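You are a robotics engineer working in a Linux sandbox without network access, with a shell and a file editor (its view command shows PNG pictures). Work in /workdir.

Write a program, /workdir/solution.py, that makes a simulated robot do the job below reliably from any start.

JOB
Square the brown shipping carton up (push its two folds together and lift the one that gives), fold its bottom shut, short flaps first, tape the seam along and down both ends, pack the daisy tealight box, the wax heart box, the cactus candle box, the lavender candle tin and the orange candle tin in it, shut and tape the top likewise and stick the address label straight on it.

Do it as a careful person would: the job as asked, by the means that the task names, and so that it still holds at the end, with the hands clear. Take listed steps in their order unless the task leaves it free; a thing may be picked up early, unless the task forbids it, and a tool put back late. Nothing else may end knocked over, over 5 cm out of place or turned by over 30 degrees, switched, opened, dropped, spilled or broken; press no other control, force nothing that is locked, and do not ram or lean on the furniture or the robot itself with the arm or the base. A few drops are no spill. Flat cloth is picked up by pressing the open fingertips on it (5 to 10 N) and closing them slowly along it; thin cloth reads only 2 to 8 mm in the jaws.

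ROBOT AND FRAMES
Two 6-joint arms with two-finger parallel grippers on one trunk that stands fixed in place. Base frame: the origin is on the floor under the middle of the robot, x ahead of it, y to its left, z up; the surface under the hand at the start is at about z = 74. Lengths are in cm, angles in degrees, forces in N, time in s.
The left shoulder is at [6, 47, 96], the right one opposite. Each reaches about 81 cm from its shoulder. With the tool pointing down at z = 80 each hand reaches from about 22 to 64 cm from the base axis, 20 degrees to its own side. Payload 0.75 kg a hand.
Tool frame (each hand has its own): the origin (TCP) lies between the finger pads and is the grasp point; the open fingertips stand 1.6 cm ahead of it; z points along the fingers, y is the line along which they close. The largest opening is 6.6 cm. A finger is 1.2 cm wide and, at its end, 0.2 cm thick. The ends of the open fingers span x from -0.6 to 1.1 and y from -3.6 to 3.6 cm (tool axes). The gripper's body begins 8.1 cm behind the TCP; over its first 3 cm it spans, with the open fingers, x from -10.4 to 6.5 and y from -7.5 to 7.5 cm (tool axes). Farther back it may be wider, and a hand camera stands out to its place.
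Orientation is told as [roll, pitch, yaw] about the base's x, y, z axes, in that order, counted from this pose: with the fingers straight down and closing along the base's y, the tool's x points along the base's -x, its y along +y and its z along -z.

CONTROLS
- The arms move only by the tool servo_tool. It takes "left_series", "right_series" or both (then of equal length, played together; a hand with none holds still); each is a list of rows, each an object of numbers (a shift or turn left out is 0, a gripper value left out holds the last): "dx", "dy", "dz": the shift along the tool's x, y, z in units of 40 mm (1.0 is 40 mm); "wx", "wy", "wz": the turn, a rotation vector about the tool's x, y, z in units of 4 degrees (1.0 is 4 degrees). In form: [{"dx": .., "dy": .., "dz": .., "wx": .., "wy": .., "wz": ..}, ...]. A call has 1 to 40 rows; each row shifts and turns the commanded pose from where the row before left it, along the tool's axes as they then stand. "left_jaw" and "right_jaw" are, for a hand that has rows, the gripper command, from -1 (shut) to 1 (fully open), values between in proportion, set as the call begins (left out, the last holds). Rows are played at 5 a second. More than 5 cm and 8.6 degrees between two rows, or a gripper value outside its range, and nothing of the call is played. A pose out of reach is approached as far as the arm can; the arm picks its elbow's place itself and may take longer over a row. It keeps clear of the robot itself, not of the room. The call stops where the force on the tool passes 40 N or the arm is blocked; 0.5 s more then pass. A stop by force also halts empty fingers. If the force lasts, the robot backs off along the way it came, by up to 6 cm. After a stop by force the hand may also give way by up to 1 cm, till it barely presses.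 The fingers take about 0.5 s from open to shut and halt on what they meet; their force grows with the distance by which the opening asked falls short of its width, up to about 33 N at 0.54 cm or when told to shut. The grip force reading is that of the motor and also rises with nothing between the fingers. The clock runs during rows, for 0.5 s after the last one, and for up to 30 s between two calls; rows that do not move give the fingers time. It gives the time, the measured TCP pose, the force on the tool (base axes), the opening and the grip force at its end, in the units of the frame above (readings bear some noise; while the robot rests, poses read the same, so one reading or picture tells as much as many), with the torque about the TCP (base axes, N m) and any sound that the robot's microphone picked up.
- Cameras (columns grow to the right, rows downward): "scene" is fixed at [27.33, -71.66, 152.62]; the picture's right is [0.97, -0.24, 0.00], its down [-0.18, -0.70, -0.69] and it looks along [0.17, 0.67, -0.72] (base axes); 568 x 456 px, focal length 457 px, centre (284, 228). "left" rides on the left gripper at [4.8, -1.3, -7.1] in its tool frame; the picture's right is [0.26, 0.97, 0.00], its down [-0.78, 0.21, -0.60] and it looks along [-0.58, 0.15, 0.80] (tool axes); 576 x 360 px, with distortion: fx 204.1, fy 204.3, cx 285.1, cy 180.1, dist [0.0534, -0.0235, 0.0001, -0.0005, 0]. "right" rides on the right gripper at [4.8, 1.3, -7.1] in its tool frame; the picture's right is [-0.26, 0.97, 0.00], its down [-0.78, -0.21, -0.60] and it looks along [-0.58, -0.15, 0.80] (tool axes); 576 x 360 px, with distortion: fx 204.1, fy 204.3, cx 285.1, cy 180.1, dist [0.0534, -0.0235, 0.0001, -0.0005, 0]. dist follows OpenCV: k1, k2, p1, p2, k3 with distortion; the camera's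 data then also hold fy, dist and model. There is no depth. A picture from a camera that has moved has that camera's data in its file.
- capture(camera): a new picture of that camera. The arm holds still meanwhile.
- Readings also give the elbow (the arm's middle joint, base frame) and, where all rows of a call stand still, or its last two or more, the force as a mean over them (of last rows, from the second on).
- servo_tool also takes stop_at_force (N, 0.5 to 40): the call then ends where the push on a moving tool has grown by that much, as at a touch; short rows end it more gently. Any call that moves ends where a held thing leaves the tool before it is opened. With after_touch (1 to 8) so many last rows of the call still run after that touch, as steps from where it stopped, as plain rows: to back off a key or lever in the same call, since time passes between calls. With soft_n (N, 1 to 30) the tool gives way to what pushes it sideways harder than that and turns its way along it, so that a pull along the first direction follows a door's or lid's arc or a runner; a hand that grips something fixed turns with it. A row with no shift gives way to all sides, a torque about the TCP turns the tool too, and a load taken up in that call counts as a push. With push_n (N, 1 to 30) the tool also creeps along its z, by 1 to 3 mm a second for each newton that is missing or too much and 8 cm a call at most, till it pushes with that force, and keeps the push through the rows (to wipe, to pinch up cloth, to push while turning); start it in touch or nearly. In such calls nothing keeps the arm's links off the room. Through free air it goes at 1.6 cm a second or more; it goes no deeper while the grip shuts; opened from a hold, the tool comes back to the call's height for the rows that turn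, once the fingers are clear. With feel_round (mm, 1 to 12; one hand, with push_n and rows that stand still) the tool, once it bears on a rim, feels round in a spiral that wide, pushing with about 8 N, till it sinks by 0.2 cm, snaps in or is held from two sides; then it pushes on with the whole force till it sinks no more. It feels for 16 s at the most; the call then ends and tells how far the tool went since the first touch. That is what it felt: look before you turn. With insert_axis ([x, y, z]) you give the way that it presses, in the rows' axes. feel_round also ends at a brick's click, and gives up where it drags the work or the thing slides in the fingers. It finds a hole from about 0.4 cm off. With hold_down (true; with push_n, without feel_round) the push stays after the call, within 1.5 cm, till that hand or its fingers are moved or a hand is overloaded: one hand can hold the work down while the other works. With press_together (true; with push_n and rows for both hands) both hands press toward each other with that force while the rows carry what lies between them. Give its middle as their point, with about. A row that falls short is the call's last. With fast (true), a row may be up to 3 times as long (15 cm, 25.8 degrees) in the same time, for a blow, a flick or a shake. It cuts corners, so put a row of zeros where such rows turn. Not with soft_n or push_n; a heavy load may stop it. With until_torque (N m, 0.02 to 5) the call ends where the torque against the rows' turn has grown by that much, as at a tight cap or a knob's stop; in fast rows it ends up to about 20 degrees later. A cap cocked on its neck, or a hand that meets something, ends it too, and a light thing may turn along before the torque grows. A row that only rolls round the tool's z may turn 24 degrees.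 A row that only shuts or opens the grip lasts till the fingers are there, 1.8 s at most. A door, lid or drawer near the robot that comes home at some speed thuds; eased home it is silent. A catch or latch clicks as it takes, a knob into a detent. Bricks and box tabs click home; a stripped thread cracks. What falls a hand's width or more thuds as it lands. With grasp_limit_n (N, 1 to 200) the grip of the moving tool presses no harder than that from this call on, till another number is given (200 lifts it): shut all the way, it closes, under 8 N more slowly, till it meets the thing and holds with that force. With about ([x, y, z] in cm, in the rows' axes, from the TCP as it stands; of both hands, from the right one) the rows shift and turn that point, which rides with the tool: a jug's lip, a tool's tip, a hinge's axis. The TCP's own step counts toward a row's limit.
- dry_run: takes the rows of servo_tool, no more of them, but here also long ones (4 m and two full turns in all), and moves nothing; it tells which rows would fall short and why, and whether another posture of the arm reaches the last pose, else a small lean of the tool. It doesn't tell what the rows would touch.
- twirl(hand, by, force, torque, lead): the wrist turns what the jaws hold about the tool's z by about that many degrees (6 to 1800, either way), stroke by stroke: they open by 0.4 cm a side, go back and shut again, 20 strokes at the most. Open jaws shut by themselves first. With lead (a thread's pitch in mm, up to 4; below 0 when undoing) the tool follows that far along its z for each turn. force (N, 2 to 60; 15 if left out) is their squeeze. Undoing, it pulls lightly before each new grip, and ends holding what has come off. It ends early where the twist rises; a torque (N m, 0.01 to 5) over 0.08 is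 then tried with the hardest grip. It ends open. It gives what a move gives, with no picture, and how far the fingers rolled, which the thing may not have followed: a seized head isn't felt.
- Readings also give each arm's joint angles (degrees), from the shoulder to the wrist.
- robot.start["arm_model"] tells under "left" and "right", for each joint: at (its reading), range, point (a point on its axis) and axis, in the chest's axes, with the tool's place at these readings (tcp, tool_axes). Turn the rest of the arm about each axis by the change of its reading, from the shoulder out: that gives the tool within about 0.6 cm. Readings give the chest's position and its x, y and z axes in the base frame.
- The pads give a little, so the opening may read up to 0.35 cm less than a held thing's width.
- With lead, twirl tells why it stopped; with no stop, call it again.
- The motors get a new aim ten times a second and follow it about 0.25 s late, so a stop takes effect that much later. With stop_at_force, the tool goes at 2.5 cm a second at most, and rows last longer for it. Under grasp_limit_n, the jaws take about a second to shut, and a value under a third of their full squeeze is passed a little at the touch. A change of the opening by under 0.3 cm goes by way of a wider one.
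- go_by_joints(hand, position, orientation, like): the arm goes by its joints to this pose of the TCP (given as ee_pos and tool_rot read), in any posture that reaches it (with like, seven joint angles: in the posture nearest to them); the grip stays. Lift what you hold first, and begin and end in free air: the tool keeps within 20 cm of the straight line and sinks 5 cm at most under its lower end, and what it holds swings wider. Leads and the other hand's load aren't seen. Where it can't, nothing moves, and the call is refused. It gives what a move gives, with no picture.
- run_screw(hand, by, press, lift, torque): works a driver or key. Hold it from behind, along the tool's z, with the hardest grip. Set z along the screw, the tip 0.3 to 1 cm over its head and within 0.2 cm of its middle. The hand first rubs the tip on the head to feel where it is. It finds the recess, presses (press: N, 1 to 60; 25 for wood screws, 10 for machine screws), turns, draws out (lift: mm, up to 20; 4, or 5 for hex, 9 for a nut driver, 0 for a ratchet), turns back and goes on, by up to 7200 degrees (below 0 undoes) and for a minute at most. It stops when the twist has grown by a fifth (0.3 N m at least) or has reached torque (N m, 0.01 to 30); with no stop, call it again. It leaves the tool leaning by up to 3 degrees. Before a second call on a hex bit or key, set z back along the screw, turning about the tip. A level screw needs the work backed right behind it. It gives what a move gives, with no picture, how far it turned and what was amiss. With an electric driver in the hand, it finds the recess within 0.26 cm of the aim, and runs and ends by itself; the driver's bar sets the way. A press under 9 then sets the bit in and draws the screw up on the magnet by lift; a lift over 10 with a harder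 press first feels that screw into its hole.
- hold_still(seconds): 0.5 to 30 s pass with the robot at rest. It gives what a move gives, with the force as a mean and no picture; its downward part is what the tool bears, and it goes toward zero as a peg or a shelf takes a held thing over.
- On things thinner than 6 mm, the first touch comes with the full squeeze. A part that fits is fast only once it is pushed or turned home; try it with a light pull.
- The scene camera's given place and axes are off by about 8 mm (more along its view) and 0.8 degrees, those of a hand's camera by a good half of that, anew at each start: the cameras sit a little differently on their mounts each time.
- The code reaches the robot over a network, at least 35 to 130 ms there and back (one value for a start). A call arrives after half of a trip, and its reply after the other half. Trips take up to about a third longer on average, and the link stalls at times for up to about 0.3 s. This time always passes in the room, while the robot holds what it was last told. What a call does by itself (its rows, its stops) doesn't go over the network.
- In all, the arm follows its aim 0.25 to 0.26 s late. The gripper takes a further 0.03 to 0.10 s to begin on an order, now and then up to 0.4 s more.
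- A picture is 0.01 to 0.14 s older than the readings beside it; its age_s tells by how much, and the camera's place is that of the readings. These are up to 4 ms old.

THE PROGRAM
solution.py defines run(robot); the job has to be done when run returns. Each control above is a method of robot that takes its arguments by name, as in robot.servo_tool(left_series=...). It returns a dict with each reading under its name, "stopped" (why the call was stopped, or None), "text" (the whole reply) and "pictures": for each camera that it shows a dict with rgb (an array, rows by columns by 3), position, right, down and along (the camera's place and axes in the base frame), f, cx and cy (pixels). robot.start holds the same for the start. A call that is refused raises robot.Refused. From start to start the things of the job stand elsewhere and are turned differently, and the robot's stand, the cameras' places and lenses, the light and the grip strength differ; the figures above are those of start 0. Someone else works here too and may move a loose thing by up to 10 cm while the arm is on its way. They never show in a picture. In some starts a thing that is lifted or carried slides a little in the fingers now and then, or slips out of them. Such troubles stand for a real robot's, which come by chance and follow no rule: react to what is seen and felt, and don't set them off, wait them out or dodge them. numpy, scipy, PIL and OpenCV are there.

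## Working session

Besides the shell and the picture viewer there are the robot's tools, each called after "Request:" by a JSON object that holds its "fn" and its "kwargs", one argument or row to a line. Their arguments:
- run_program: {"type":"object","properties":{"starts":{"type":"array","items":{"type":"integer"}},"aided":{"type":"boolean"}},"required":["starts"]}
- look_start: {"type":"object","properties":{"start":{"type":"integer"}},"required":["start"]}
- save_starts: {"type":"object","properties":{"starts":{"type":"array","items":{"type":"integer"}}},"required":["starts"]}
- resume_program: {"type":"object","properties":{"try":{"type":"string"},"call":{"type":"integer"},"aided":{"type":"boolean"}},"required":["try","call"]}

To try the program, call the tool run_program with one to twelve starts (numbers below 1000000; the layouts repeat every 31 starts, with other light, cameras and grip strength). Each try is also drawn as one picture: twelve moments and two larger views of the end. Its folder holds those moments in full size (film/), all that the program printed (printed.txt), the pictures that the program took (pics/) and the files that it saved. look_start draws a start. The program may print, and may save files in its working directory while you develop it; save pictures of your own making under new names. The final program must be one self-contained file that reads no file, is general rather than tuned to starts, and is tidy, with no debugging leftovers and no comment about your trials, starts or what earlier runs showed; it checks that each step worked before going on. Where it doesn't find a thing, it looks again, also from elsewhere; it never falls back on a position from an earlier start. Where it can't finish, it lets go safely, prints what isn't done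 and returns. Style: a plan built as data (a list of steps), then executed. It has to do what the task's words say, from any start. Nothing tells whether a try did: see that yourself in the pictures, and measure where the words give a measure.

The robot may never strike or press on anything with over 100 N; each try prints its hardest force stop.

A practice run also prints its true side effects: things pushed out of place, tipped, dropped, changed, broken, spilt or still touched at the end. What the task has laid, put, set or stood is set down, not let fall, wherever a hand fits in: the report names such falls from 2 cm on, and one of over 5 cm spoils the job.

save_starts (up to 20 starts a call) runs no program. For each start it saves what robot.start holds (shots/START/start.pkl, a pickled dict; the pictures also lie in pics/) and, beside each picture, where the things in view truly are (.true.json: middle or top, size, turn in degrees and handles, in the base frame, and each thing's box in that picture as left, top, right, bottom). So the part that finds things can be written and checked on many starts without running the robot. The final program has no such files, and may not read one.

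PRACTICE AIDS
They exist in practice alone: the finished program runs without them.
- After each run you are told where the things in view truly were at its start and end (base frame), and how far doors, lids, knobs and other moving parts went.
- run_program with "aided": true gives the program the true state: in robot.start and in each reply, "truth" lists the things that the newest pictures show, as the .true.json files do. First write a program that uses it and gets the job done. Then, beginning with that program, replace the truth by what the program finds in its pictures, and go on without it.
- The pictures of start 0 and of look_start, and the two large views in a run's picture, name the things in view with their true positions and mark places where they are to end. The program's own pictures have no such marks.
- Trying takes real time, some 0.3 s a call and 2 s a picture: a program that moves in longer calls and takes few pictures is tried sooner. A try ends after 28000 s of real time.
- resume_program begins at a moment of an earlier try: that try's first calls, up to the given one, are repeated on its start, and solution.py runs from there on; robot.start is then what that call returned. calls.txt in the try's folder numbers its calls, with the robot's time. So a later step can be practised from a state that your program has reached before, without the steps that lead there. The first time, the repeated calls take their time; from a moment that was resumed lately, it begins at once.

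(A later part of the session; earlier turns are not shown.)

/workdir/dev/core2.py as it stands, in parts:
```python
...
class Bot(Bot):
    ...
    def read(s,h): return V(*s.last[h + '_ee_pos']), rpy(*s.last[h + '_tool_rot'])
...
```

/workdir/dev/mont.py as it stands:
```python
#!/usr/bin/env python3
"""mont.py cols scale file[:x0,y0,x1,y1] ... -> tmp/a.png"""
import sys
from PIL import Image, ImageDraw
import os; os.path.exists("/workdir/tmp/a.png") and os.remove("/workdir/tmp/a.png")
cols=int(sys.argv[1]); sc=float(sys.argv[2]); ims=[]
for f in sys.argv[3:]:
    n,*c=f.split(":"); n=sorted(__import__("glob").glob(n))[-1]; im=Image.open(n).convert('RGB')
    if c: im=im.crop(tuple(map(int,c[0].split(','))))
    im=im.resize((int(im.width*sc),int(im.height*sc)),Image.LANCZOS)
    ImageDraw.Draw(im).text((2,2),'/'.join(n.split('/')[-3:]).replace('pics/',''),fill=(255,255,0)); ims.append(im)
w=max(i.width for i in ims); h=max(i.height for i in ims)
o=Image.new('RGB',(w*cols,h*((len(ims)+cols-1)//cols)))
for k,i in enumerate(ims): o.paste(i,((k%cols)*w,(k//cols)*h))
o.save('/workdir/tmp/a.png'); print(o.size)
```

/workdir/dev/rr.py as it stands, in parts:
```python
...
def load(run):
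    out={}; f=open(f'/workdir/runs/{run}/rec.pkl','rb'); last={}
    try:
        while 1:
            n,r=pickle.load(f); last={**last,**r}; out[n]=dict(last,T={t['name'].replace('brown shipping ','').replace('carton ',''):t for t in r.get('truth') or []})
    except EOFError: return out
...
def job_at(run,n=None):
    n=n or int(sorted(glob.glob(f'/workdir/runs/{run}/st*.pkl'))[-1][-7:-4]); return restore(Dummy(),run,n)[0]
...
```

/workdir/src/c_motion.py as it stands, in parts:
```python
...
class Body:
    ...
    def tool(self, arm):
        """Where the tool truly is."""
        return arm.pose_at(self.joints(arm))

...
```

```bash
cd /workdir && cat src/j_plan.py dev/harness.py dev/rr.py; cat tmp/t.py; grep popped runs/08[0-2]*/log.txt runs/07[89]*/log.txt
```

```text
# ---------------------------------------------------------------------------------------------------------------------
# The plan
# ---------------------------------------------------------------------------------------------------------------------

@dataclass
class Step:
    what: str
    action: object
    arguments: tuple = ()
    back: int = 0  # how many of the steps before it have to be done again after a trouble
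    needed: bool = True  # for the steps after it


def clear_hands(job):
    job.rest(job.left, job.right)


PLAN = [
    Step("calibrate the arms on the flat carton", learn_arms),
    Step("find the things on the table", survey_table),
    Step("make room for the carton", make_room),
    Step("lay the flat carton within reach", slide_flat_carton, back=1),
    Step("square the carton up", square_up, back=2),
    Step("stand the carton bottom up", stand_bottom_up, back=3),
    Step("fold the bottom's short flaps", fold_short_flaps, (148,)),
    Step("fold the bottom's long flaps", fold_long_flaps),
    Step("tape the bottom", tape_seam, back=1),
    Step("put the tape gun back", return_gun, needed=False),
    Step("check the bottom's tape", check_tape, back=3),
    Step("turn the carton upright", turn_upright),
    Step("open the top wide", open_wide),
    Step("pack the daisy tealight box", pack, (0, Berth((1.5, -2.8), (2.8, -2.8), (9.5, -3), -90, (17,)))),
    Step("pack the wax heart box", pack, (1, Berth((-1.5, -2.8), (-2.8, -2.8), (-9.5, -3), -90, (17,)))),
    Step("pack the cactus candle box", pack, (2, Berth((-1.5, -4.4), (-1.5, -5), (-1.5, -5), -90, (18,)))),
    Step("pack the lavender candle tin", pack, (3, Berth((-1.6, 4.5), (-1.6, 5.1), (-1.6, 5.1), 90, (18,)))),
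    Step("pack the orange candle tin", pack, (4, Berth((3.2, 0.6), (1.9, 0.5), (1.6, 0.7), 90, (7, 14)))),
    Step("bring the carton back to its working place", bring_to, (WORKING_PLACE,)),
    Step("fold the top's short flaps", fold_short_flaps, (141,)),
    Step("fold the top's long flaps", fold_long_flaps),
    Step("tape the top", tape_seam, back=1),
    Step("put the tape gun back", return_gun, needed=False),
    Step("check the top's tape", check_tape, back=3),
    Step("take the address label", take_label),
    Step("lay the address label on the carton", lay_label, back=1),
    Step("press the address label on", press_label),
    Step("take the hands clear", clear_hands),
]


TRIES = 4
ESCAPES = unit(lattice((-1, 0, 1), (-1, 0, 1), (0.3, 1.2, 4)))


def part_hands(job):
    """If the carton is caught between the hands, ease them apart."""
    body = job.body
    if job.carton and not job.held and all(body.clearance(arm, arm.q[None], job.carton.blocks(), arm.opening)[0] < 1
                                           for arm in body.arms):
        apart = 2 * unit((job.left.pose.p - job.right.pose.p) * (1, 1, 0))
        body.together({arm: arm.pose.shifted(-arm.sign * apart) for arm in body.arms}, speed=1.5)


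def back_off(job, arm):
    """Take a hand out into free air, each time in the direction that gains the most room."""
    body, obstacles = job.body, job.obstacles()
    for _ in range(5):
        if body.clearance(arm, arm.q[None], obstacles, arm.opening)[0] > 2:
            break
        q, stretch = arm.solve(arm.pose.p + ESCAPES[:, None] * vec(1.5, 3, 4.5)[:, None], arm.pose.R)
        room = body.clearance(arm, q.reshape(-1, 6), obstacles, arm.opening).reshape(stretch.shape)
        beyond = (stretch > REACH - 0.1) | ((q < JOINT_LOW) | (q > JOINT_HIGH)).any(-1)
        merit = (np.minimum(room, 3) - 20 * beyond).mean(1) + ESCAPES[:, 2]
        body.move(arm, arm.pose.shifted(4.5 * ESCAPES[merit.argmax()]))
    body.anchor(arm)


def let_go(job, arm):
    """Set down what a hand holds, unless it has slipped out. The sticky label is kept."""
    thing = job.held.get(arm, job.label)
    if thing is job.label:
        return
    try:
        if job.body.width(arm) > 1:
            put_back(job, arm)
    finally:
        if job.body.width(arm) <= 1:
            thing.pose = level(*arm.pose.p[:2], TABLE + thing.height, thing.pose.yaw)
            release(job, arm, arm.pose)


def take_stock(job):
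    if job.calibrated:
        job.survey_carton()
        survey_table(job)


def attempt(job, what, action, *arguments):
    """Tells whether an action has worked."""
    try:
        action(job, *arguments)
    except (Trouble, job.body.robot.Refused) as trouble:
        print(f"Could not {what}: {trouble}.")
        dbg(job, ('trouble', trouble))
        return False
    return True


def recover(job):
    attempt(job, "let go of the carton", part_hands)
    job.carton = job.carton and job.carton.released()
    for action in (back_off, let_go):
        for arm in (job.right, job.left):
            attempt(job, f"free the {arm.name} hand", action, arm)
    attempt(job, "see how things stand", take_stock)


def execute(job, plan, index=0):
    """Carry out the steps; returns those that are not done."""
    troubles, left_out = [0] * len(plan), []
    while index < len(plan):
        step = plan[index]
        if attempt(job, step.what, step.action, *step.arguments):
            index += 1
            dbg(job, ('mark', index), False)
            continue
        recover(job)
        troubles[index] += 1
        if troubles[index] < TRIES:
            index -= step.back
        elif step.needed:
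            break
        else:
            left_out.append(step)
            index += 1
    return left_out + plan[index:]


def run(robot):
    job = Job(robot)
    undone = execute(job, PLAN)
    if undone:
        for arm in list(job.held):
            attempt(job, f"set the {job.held[arm].name} down", put_back, arm)
        attempt(job, "take the hands clear", clear_hands)
        print("Not done: " + "; ".join(step.what for step in undone) + ".")
    else:
        print("The carton is packed, taped and labelled.")


# ======================= development harness =======================
from scipy.optimize import least_squares
import pickle, json, os, sys, time, traceback, types
np.set_printoptions(precision=2, suppress=True, linewidth=200)
RESUME=None; UNTIL=99; FROM=None; HOOK=None; STOP_ON_TROUBLE=False
def log(*a):
    with open('log.txt','a') as f: print(*a,file=f)
class Spy:
    def __init__(s,robot): s.r=robot; s.start=robot.start; s.n=0; s.T={}; s.Refused=robot.Refused; s.note(robot.start)
    def __getstate__(s): return {k:v for k,v in s.__dict__.items() if k not in('r','start','Refused')}
    def note(s,r):
        for t in r.get('truth') or []: s.T[t['name'].replace('brown shipping ','').replace('carton ','')]=dict(t,n=s.n)
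        extra=[l[:250] for l in r.get('text','').split('\n') if l and not l.startswith(('left_','right_','clock','chest','left joints','right joints','truth','stops so far')) and l.replace('rip','').strip(' ,.')!='heard:']
        if extra and 'clock' in r and extra!=['heard: snap'] and not r.get('stopped'): log('  TEXT',s.n,extra)
        with open('rec.pkl','ab') as f: pickle.dump((s.n,{k:v for k,v in r.items() if k not in('pictures','text','arm_model')}),f)
        return r
    def servo_tool(s,**k): s.n+=1; return s.note(dict(s.r.servo_tool(**k),sent=(s.n,k)))
    def hold_still(s,**k): s.n+=1; return s.note(s.r.hold_still(**k))
    def capture(s,camera):
        s.n+=1
        r=s.note(s.r.capture(camera=camera)); p=r['pictures'][camera]; cv2.imwrite(f'c{s.n:03d}_{camera[0]}.png',p['rgb'][...,::-1])
        json.dump({k:(v.tolist() if hasattr(v,'tolist') else v) for k,v in p.items() if k!='rgb'},open(f'c{s.n:03d}_{camera[0]}.json','w')); return r
class Pk(pickle.Pickler):
    def persistent_id(s,o): return o.__name__ if isinstance(o,(type,types.FunctionType)) and globals().get(o.__name__) is o and o.__module__==Pose.__module__ else None
class Un(pickle.Unpickler):
    def persistent_load(s,n): return globals()[n]
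def mark(job,index):
    b=job.body; b.reading={k:v for k,v in b.reading.items() if k not in('pictures','truth')}
    with open(f'st{b.robot.n:03d}.pkl','wb') as f: Pk(f).dump((job,index))
    log(f'== mark {b.robot.n} t={b.reading.get("clock")} cpu={time.process_time():.0f} next {index}: {PLAN[index].what if index<len(PLAN) else "END"}')
def restore(robot,run,n):
    job,index=Un(open(f'/workdir/runs/{run}/st{n:03d}.pkl','rb')).load(); job.body.robot.r=robot; job.body.robot.Refused=robot.Refused
    for old,new in zip((job.gun,job.feeder,*job.goods),(tape_gun(),label_feeder(),*goods())): old.parts,old.bulk=new.parts,new.bulk
    for k,v in dict(held={},calibrated=True,unexplored=[],label=address_label(),wanted=[t for t in (job.feeder,*job.goods) if t not in getattr(job,'packed',[])]).items(): job.__dict__.setdefault(k,v)
    job.gun.yaws=tape_gun().yaws
    return job,index
def tcarton(job):
    """truth in the frame of the believed carton"""
    T=job.body.robot.T; n=job.body.robot.n; o=''
    if job.carton and 'carton' in T and T['carton']['n']==n:
        t=T['carton']; c=vec(*t['centre']); w=min((job.carton.wall(i).p for i in(2,3)),key=lambda p:np.linalg.norm(p-c))
        o+=f" d={((c-w)@turn(Z,job.carton.pose.yaw)).round(1)} dyaw={wrap(t['yaw']-job.carton.pose.yaw,180):.0f} tilt {t['tilt']}"
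    T={k:t for k,t in T.items() if t['n']==n}
    o+=''.join(f" {k[0]}W {T[k]['now']:.0f}" for k in('left wall','right wall') if k in T)
    for e in('bottom','top'): o+=f' {e[0].upper()}:'+','.join(f"{T[f'{k} {e} flap']['now']:.0f}" if f'{k} {e} flap' in T else '?' for k in('left','right','front','back'))
    return o
def moved(job):
    t=job.body.robot.T.get('carton'); now=np.r_[t['centre'],t['yaw']/5]; last=getattr(job,'_last',now*0)
    if np.abs(now-last).max()<.45: return ''
    job._last=now; return tcarton(job).split(' tilt')[0]
def tgun(job,guess):
    t=job.body.robot.T.get('red tape gun')
    if not t or t['n']!=job.body.robot.n: return None
    c=vec(*t['centre']); h=vec(*t['handles'][0]); f=lambda x:from_rotvec(x)@guess.R
    x=least_squares(lambda x:np.r_[(f(x)@vec(9.33,1.78,0)-(c-h))/.05,(np.degrees(np.arccos(f(x)[2,2]))-t['tilt'])/.4*(t['tilt']>5),x*.05,(x@guess.R[:,0])*.7],np.zeros(3)).x
    return Pose(h,f(x))
def dbg(job,tag,picture=True):
    b=job.body; T=b.robot.T
    if picture: b.robot.capture(camera='scene')
    o=f'#{b.robot.n} '
    if isinstance(tag,str): log(o+tag+tcarton(job),'lag',*(b.lag(a).round(1) for a in b.arms))
    elif tag[0]=='mark': log('   state'+tcarton(job)+tthings(job)*(tag[1]==2)); mark(job,tag[1])
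    elif tag[0]=='trouble':
        log(o+'!!TROUBLE',str(tag[1]).split(': the force on')[0],'/'.join(f.name for f in traceback.extract_tb(tag[1].__traceback__)[1:]),tcarton(job))
        if STOP_ON_TROUBLE: raise KeyboardInterrupt
    elif tag[0]=='tape':
        g0=b.tool(job.right)@tag[1].inverse(); g=tgun(job,g0); P=job.carton.pose
        lean=lambda g:round(atan2(-g.R[:,0]@P.R[:,0],-g.R[2,0]))
        log(o+'tape',np.round(tag[2],1) if not isinstance(tag[2],str) else tag[2],'est',P.local(g0(ROLLER)).round(1),lean(g0),*(('true',P.local(g(ROLLER)).round(1),lean(g)) if g else ()),'rips',b.heard.count('rip'),'SNAP'*('snap' in b.heard),moved(job))
    elif tag[0]=='hang':
        tool=b.tool(job.right); g=tgun(job,tool@GUN_HANG.inverse())
        if g: d=GUN_HANG.inverse()@g.inverse()@tool; log(o+'hang',d.p.round(1),to_rotvec(d.R).round(),b.reading['right_finger_force'])
    elif tag[0]=='good':
        _,good,arm,what,lean=tag; t=T.get(good.name)
        if t and t['n']==b.robot.n:
            c=vec(*t['centre']); log(o+what,good.name[:6],arm.name[0],lean,'in tool',b.tool(arm).local(c).round(1),'in carton',job.carton.pose.local(c).round(1),'yaw',round(wrap(t['yaw']-job.carton.pose.yaw,180)),'tilt',t['tilt'],'w',b.width(arm),'lag',b.lag(arm).round(1),moved(job))
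        else: log(o+what,good.name[:6],arm.name[0],lean,'unseen','w',b.width(arm),'lag',b.lag(arm).round(1))
def tthings(job):
    T=job.body.robot.T; o=''
    for th,k in [(job.gun,'red tape gun'),(job.feeder,'address label')]+[(g,g.name) for g in job.goods]:
        if th.pose and k in T:
            t=T[k]; d=vec(*(t['handles'][0] if th is job.gun else t['centre']))-th.pose.p; dy=wrap(t['yaw']-th.pose.yaw,90)*(len(th.yaws)>1)
            if np.abs(d).max()>.35 or abs(dy)>3: o+=f' {th.name[:6]} {d.round(1)} {dy:.0f}'
    return o
def run(robot):
    t0=time.time(); globals()['print']=lambda *a,**k:__import__('builtins').print(*a,**k) if k else None
    try:
        if RESUME: job,first=restore(robot,*RESUME)
        else: job,first=Job(Spy(robot)),0
        if HOOK: HOOK(job)
        undone=execute(job,PLAN[:UNTIL],first if FROM is None else FROM)
        log('FAILED '+undone[0].what if undone else 'FINISHED')
    except KeyboardInterrupt: pass
    except Exception as e: log('ABORT',repr(e),[(f.name,f.line[:70]) for f in traceback.extract_tb(e.__traceback__)[-4:]])
    log('wall',round(time.time()-t0),'cpu',round(time.process_time()))
"""offline helpers: load(run) -> dict n->reading ; job_at(run,n)"""
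import sys,os,glob,pickle; sys.dont_write_bytecode=True
os.makedirs('/workdir/tmp/off',exist_ok=True); os.chdir('/workdir/tmp/off')
for f in sorted(glob.glob('/workdir/src/*.py'))+['/workdir/dev/harness.py']: exec(compile(open(f).read(),f,'exec'))
log=print
def load(run):
    out={}; f=open(f'/workdir/runs/{run}/rec.pkl','rb'); last={}
    try:
        while 1:
            n,r=pickle.load(f); last={**last,**r}; out[n]=dict(last,T={t['name'].replace('brown shipping ','').replace('carton ',''):t for t in r.get('truth') or []})
    except EOFError: return out
class Dummy: Refused=KeyError
def job_at(run,n=None):
    n=n or int(sorted(glob.glob(f'/workdir/runs/{run}/st*.pkl'))[-1][-7:-4]); return restore(Dummy(),run,n)[0]
def view(job,run,n,R=None):
    f=glob.glob(f'/workdir/runs/{run}/c{n:03d}_?.png')[0]; eye={'s':job.scene,'l':job.eyes[job.left],'r':job.eyes[job.right]}[f[-5]]
    return View(eye,dict(json.load(open(f[:-3]+'json')),rgb=cv2.imread(f)[...,::-1]),(R or load(run))[n])
def draw(v,parts,size=300,reach=.6):
    hsv=cv2.merge([v.hue,v.saturation,v.value]); im=np.clip(cv2.cvtColor(hsv,cv2.COLOR_HSV2BGR)*215,0,255)
    m=np.dstack([v.hidden*120.,v.share_of(parts[0][1])*255,v.share_of(parts[0][1])*255]); P=np.concatenate([v.project(marks_on(b)) for b,_ in parts])
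    P=np.clip(P,0,im.shape[1::-1]); c=(P.min(0)+P.max(0))/2; k=size/((P.max(0)-P.min(0)).max()*1.2+20); A=np.c_[np.eye(2)*k,size/2-c*k]
    im,m=[cv2.warpAffine(np.uint8(i),A,(size,size)) for i in(im,m)]
    for b,p in parts:
        o=Outline(v,b,p,reach)
        for q in v.project(marks_on(b)): cv2.circle(im,tuple(np.int32(np.clip(q*k+A[:,2],-9,9999)).tolist()),0,(255,0,0),-1)
        for q in o.edges: cv2.circle(m,tuple(np.int32(q*k+A[:,2]).tolist()),1,(0,0,255),-1)
    return np.hstack([im,m])
def sheet(ims,cols=3):
    ims=ims+[ims[0]*0]*(-len(ims)%cols); cv2.imwrite('/workdir/tmp/a.png',np.vstack([np.hstack(ims[i:i+cols]) for i in range(0,len(ims),cols)]))
exec(open('/workdir/dev/rr.py').read())
import re
o=[]
for f in sorted(glob.glob('/workdir/runs/07[89]*/log.txt')+glob.glob('/workdir/runs/08*/log.txt')):
    run=f.split('/')[-2]; t=open(f).read(); s=int(re.search(r'mark (\d+).*next 4:',t)[1]); job=job_at(run,s)
    w=Squaring(job,job.carton,job.obstacles(job.carton))
    o.append((len(re.findall('popped',t)),run[2:].replace('_start','/'),[round(float(np.degrees(np.arccos(-a[2,2])))) for a in w.attitudes[job.left]],round(float(w.ease),1)))
for r in sorted(o,key=lambda r:r[2]): print(r,end=' ')
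runs/080_start38/log.txt:   popped 6 [-0.5  0.2 -0.1] [0.2 0.5 0.6]
runs/080_start41/log.txt:   popped 6 [-0.2  0.2 -0. ] [0.3 0.5 1.2]
runs/080_start45/log.txt:   popped 6 [-0.6 -0.1 -0. ] [0.2 0.6 1. ]
runs/080_start46/log.txt:   popped 6 [-0.3  0.3 -0.1] [0.4 0.4 0.6]
runs/080_start48/log.txt:   popped 6 [-0.5  0.1 -0.1] [0.3 0.5 0.7]
runs/080_start49/log.txt:   popped 6 [-0.2  0.1  0. ] [0.1 0.5 0.7]
runs/080_start50/log.txt:   popped 6 [-0.3  0.2  0.1] [0.4 0.2 0.8]
runs/080_start51/log.txt:   popped 6 [-0.6  0.2 -0.1] [0.2 0.7 0.6]
runs/081_start31/log.txt:   popped 6 [-0.1 -0.2 -0.1] [0.2 0.4 0.8]
runs/081_start32/log.txt:   popped 6 [-0.2  0.2 -0.2] [-0.   0.5  0.6]
runs/081_start33/log.txt:   popped 6 [-0.3  0.3 -0. ] [-0.5  0.5  0.3]
runs/081_start40/log.txt:   popped 6 [-0.3  0.6 -0.2] [ 0.  -1.   0.9]
runs/081_start40/log.txt:   popped 10 [-0.4  0.6 -0.2] [ 0.  -1.   0.9]
runs/081_start40/log.txt:   popped 6 [-0.3  0.4 -0.2] [-0.  -1.2  0.8]
runs/081_start40/log.txt:   popped 10 [-0.5  0.4 -0.2] [-0.2 -1.2  0.8]
runs/081_start40/log.txt:   popped 6 [-0.5  0.6 -0.2] [ 0.4 -0.8  1.2]
runs/081_start40/log.txt:   popped 10 [-0.6  0.5 -0.2] [-0.1  0.7  0.6]
runs/081_start42/log.txt:   popped 6 [-0.3  0.3 -0. ] [0.4 0.6 0.6]
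runs/081_start51/log.txt:   popped 6 [-0.4 -0.  -0.2] [0.4 0.3 0.5]
runs/081_start52/log.txt:   popped 6 [-0.6  0.2 -0.3] [0.2 0.6 0.7]
runs/081_start53/log.txt:   popped 6 [-0.3 -0.1  0.1] [0.5 0.2 0.9]
runs/082_start54/log.txt:   popped 6 [ 0.6 -0.6  1.2] [-0.2  1.1  0.2]
runs/082_start54/log.txt:   popped 6 [ 0.5 -0.6  1.1] [-0.3  1.1  0.2]
runs/082_start54/log.txt:   popped 6 [ 0.  -0.  -0.1] [ 0.8 -1.5  0.7]
runs/082_start54/log.txt:   popped 8 [ 0.1 -0.  -0.1] [ 0.7 -1.5  0.8]
runs/082_start55/log.txt:   popped 6 [-0.4 -1.1  1. ] [-0.   1.6  0.5]
runs/082_start55/log.txt:   popped 6 [0.2 0.1 0.3] [0.3 0.5 0.9]
runs/082_start56/log.txt:   popped 6 [-0.9 -0.9  1. ] [ 0.5 -1.   0.7]
runs/082_start56/log.txt:   popped 6 [ 0.   0.1 -0.1] [0.4 0.4 0.7]
runs/082_start57/log.txt:   popped 6 [-0.1  0.1  0. ] [ 0.5 -0.   0.7]
runs/082_start58/log.txt:   popped 6 [-0.  -0.1  0. ] [0.4 0.3 1. ]
runs/082_start59/log.txt:   popped 6 [-0.4 -0.1 -0.1] [ 0.2 -0.   0.8]
runs/082_start60/log.txt:   popped 6 [-0.   0.1 -0. ] [0.2 0.6 1. ]
runs/082_start61/log.txt:   popped 6 [-0.1  0.  -0.1] [0.3 0.3 0.9]
runs/078_start34/log.txt:#74 popped d=[0.  0.5 0. ] dyaw=2 tilt 0 lW 39 B:0,?,0,0 T:0,?,0,0 lag [-0.4  0.1 -0. ] [0.2 0.5 0.9]
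runs/078_start35/log.txt:#93 popped d=[-0.  -0.3  0. ] dyaw=1 tilt 0 lW 38 rW 38 B:0,-0,0,? T:0,?,0,? lag [-0.2  0.2  0. ] [0.4 0.3 0.8]
runs/078_start36/log.txt:#70 popped d=[0.8 0.  2.8] dyaw=2 tilt 13 lW 2 rW 2 B:0,-0,?,? T:0,-0,0,? lag [-0.1  0.3  0. ] [ 0.1 -1.6  0.5]
runs/078_start36/log.txt:#102 popped d=[ 0.5 -0.6  2.7] dyaw=0 tilt 13 lW 2 rW 2 B:0,-0,0,? T:1,0,-1,? lag [-0.3  0.1 -0. ] [ 0.2 -1.9  0.3]
runs/078_start36/log.txt:#134 popped d=[ 0.1 -0.4  0. ] dyaw=1 tilt 1 lW 38 rW 38 B:0,0,1,0 T:3,0,-1,? lag [-0.3  0.  -0. ] [0.5 0.1 0.7]
runs/078_start37/log.txt:#56 popped d=[ 0.2 -0.7  0. ] dyaw=-0 tilt 0 lW 38 B:-0,?,1,0 T:0,?,0,0 lag [-0.5  0.2 -0. ] [0.  0.4 0.5]
runs/078_start39/log.txt:#70 popped d=[-0.3  1.1  0. ] dyaw=1 tilt 0 lW 38 B:0,?,1,0 T:0,?,0,0 lag [-0.3  0.1 -0.1] [0.4 0.3 0.7]
runs/078_start41/log.txt:#72 popped d=[ 0.4 -0.1  0. ] dyaw=2 tilt 0 lW 40 rW 40 B:0,-0,?,0 T:0,?,0,? lag [-0.2  0.1  0. ] [0.2 0.5 1. ]
runs/078_start43/log.txt:#71 popped d=[0.3 0.2 0. ] dyaw=1 tilt 0 lW 38 B:0,?,0,0 T:0,?,0,0 lag [-0.1  0.1  0. ] [0.4 0.1 0.7]
runs/079_start36/log.txt:   popped 6 [-0.4  0.3  0. ] [0.2 0.2 0.5]
runs/079_start37/log.txt:   popped 6 [-0.6  0.1 -0. ] [-0.   0.4  0.5]
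runs/079_start38/log.txt:   popped 6 [-0.4  0.2 -0.1] [0.1 0.6 0.6]
runs/079_start41/log.txt:   popped 6 [-0.3  0.1  0. ] [0.3 0.5 1.1]
runs/079_start44/log.txt:   popped 6 [-0.4  0.2  0.1] [0.1 0.4 0.5]
runs/079_start45/log.txt:   popped 6 [-0.7 -0.1  0. ] [0.2 0.6 1. ]
runs/079_start46/log.txt:   popped 6 [-0.4  0.3 -0.1] [0.4 0.4 0.7]
runs/079_start47/log.txt:   popped 6 [0.1 0.4 0.1] [ 0.2 -1.6  0.3]
runs/079_start47/log.txt:   popped 10 [0.2 0.6 0. ] [ 0.4 -1.4  0.4]
runs/079_start47/log.txt:   popped 13 [-0.1  0.2  0.1] [0.4 0.  0.7]
```

```bash
cd /workdir && cat runs/082_start54/log.txt | head -40; cat > tmp/t.py <<'E'
exec(open('/workdir/dev/rr.py').read())
run=sys.argv[1]; R=load(run); job=job_at(run)
for n in range(int(sys.argv[2]),int(sys.argv[3])):
    r=R[n]; T=r['T']
    if 'carton' in T and r.get('sent',(0,))[0]==n:
        job.body.reading=r; t=T['carton']
        L=job.body.tool(job.left); Rr=job.body.tool(job.right)
        print(n,len(r['sent'][1].get('left_series',[])),np.round(t['centre'],1),t['yaw'],t['tilt'],[T[k]['now'] for k in('left wall','right wall') if k in T],'Ltip',L(0.25,0,1.6).round(1),round(np.degrees(np.arccos(-L.R[2,2]))),'Rtip',Rr(0.25,0,1.6).round(1),np.round(r['left_force']),r['stopped'])
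E

```

```text
   cal 0.98 20.0 [ 0.  -0.3  0.  -0.3  0.6 -3.1  0.2 -0.1 -0.2] [ 0.6  0.2 -0.5 -2.9 -0.2  1.3 -0.3  0.4 -0. ]
   state d=[-0.   0.2  0. ] dyaw=-0 tilt 0 lW 2 B:0,?,0,0 T:?,?,?,?
== mark 36 t=96.2 cpu=5 next 1: find the things on the table
   find tape g [ 33.5 -54.6] -12 [0.06 0.05 0.32] 0.99 1.0
   left edge 26.25
   find label  [49.3  7.5] 0 [0.04 0.03 0.43] 0.79 1.0
   find daisy  [36.9 13.7] 92 [0.05 0.06 0.95] 0.94 1.0
   find wax he [29.4 18.9] 94 [0.06 0.07 1.23] 0.94 1.0
   find cactus [31.   4.2] 75 [0.06 0.12 1.6 ] 0.57 0.93
   find lavend [40.2  4.6] 0 [0.06 0.09 0.  ] 0.9 1.0
   find orange [52.1 20.1] 0 [0.05 0.04 0.  ] 0.87 1.0
   state lW 2 B:0,?,0,0 T:0,?,0,?
== mark 45 t=114.5 cpu=7 next 2: make room for the carton
   squaring place 0.7 [0. 0.] 0
   spot [28.    9.25 76.  ] 270 1.5 1.2
   grasp left cactus [31.  4.] 1.4 0
   find cactus [31.   4.1] 75 [0.07 0.08 2.01] 1.0 1.0
#53 !!TROUBLE the cactus candle box has been moved make_room/shift_good/pick_up/confirm  d=[-0.   0.2  0. ] dyaw=-0 tilt 0 lW 2 B:0,?,0,? T:0,?,0,0
   carton 0 [ 36.  -24.1] 105 88 [0. 0. 0. 0.] 0.04 1.0
   find tape g [ 33.5 -54.6] -12 [0.06 0.05 0.32] 0.98 1.0
   find label  [48.8  9.9] -40 [0.12 0.12 1.23] 0.14 0.89
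   find label  [49.4  7.5] 0 [0.04 0.04 0.54] 0.7 1.0
   find daisy  [36.9 13.6] 92 [0.05 0.06 0.98] 0.96 1.0
   find wax he [29.4 18.9] 95 [0.08 0.07 1.48] 0.83 1.0
   find cactus [23.9  7.6] 76 [0.08 0.07 1.76] 0.87 1.0
   find lavend [40.1  4.5] 0 [0.04 0.04 0.  ] 0.9 1.0
   find orange [52.  20.3] 0 [0.05 0.06 0.  ] 0.83 1.0
   squaring place 0.0 [0. 0.] 0
   state lW 2 B:0,?,0,0 T:0,?,0,?
== mark 71 t=155.7 cpu=12 next 3: lay the flat carton within reach
   carton 0 [ 36.  -24.1] 105 88 [0. 0. 0. 0.] 0.04 0.98
   squaring place 0.0 [0. 0.] 0
   state lW 2 B:0,?,0,0 T:0,?,0,0
== mark 76 t=163.5 cpu=12 next 4: square the carton up
   ease -0.12
   carton 0 [ 36.1 -24.1] 105 88 [0. 0. 0. 0.] 0.06 0.98
   popped 6 [ 0.6 -0.6  1.2] [-0.2  1.1  0.2]
#88 over d=[2.  0.6 0. ] dyaw=1 tilt 0 lW 2 B:0,?,0,0 T:0,?,0,0 lag [-0.  -0.2  0.8] [0.2 0.1 0.5]
   carton 0 [ 33.2 -15.5] 106 13 [0. 0. 0. 0.] 0.13 0.33
   carton 15 [ 34.1 -18.2] 107 -8 [0. 0. 0. 0.] 0.23 0.14
```

```bash
cd /workdir && python3 tmp/t.py 082_start54 76 90; python3 tmp/t.py 082_start57 45 80 | head -12; ls runs/082_start54/c08*; python3 dev/mont.py 2 1 runs/082_start54/c080_l.png runs/082_start54/c088_s.png
```

```text
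82 11 [ 33.6 -16.   74.2] -75.0 0 [2.0] Ltip [31.2 -3.5 75.2] 37 Rtip [ 41.3 -45.4  74. ] [-2. 11. 25.] None
83 25 [ 32.4 -13.2  74.2] -74.0 0 [2.0] Ltip [31.  -3.8 75.4] 38 Rtip [ 40.3 -41.5  77. ] [ 2.  8. 23.] None
84 18 [ 32.4 -13.2  74.2] -74.0 0 [2.0] Ltip [30.9 -3.8 75.3] 38 Rtip [ 40.2 -39.2  83.7] [-1.  6. 22.] None
85 40 [ 32.4 -13.2  74.2] -74.0 0 [2.0] Ltip [31.2 -6.8 87.4] 43 Rtip [ 36.5 -25.6  90.1] [-0.  1. -6.] None
86 40 [ 32.4 -13.2  74.2] -74.0 0 [2.0] Ltip [31.8 -9.1 90.7] 46 Rtip [ 36.6 -25.5  91. ] [-3.  5.  0.] None
87 4 [ 32.4 -13.2  74.2] -74.0 0 [2.0] Ltip [31.8 -9.1 90.7] 46 Rtip [ 36.6 -25.5  91. ] [-3.  4.  1.] None
89 29 [ 32.4 -13.2  74.2] -74.0 0 [2.0] Ltip [29.7 -1.3 79.3] 36 Rtip [ 37.8 -30.5  96.7] [ 4. -8. -7.] None
45 16 [ 45.7 -14.   74.2] -100.0 0 [2.0, 2.0] Ltip [ 28.2 -13.4  91.7] 36 Rtip [ 36.5 -47.4 109.3] [-3. 14.  0.] None
46 0 [ 45.7 -14.   74.2] -100.0 0 [2.0, 2.0] Ltip [ 28.2 -13.5  91.7] 36 Rtip [ 34.4 -26.5  97.5] [-2. 12.  0.] None
50 23 [ 45.7 -14.   74.2] -100.0 0 [2.0] Ltip [47.4 -6.9 78.1] 30 Rtip [ 34.4 -26.4  97.5] [-10.  13.   4.] None
51 0 [ 45.7 -14.   74.2] -100.0 0 [2.0] Ltip [47.5 -6.8 78. ] 30 Rtip [ 43.3 -29.2  78.1] [-8.  9.  3.] None
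55 30 [ 42.3 -11.   74.2] -94.0 0 [2.0] Ltip [41.9 -3.3 79.1] 29 Rtip [ 41.4 -26.5  79.3] [ 0.  1. -6.] None
57 11 [ 42.3 -11.   74.2] -94.0 0 [2.0] Ltip [37.8 -5.2 97.8] 25 Rtip [ 41.5 -26.5  79.5] [-2.  0. -6.] None
58 2 [ 42.3 -11.   74.2] -94.0 0 [2.0] Ltip [37.9 -5.2 98. ] 25 Rtip [ 41.5 -26.4  79.5] [-1.  1. -5.] None
59 0 [ 42.3 -11.   74.2] -94.0 0 [2.0] Ltip [37.8 -5.3 98.2] 25 Rtip [ 38.  -26.9  99.3] [ 4. -8. -1.] None
60 0 [ 42.3 -11.   74.2] -94.0 0 [2.0] Ltip [37.8 -5.3 98.2] 25 Rtip [ 38.  -26.8  99.5] [ 3. -7. -0.] None
64 24 [ 42.3 -11.   74.2] -94.0 0 [2.0] Ltip [43.1  2.1 78.7] 36 Rtip [ 38.  -26.8  99.7] [ 1. -0.  3.] None
65 0 [ 42.3 -11.   74.2] -94.0 0 [2.0] Ltip [43.1  2.2 78.5] 36 Rtip [ 40.5 -41.7  79. ] [-0. -0.  4.] None
69 10 [ 42.3 -11.   74.2] -94.0 0 [2.0] Ltip [43.5  2.  74.2] 36 Rtip [ 40.5 -41.8  74.1] [-8. 10. 18.] None
runs/082_start54/c080_l.json
runs/082_start54/c080_l.png
runs/082_start54/c081_r.json
runs/082_start54/c081_r.png
runs/082_start54/c088_s.json
runs/082_start54/c088_s.png
(1152, 456)
```

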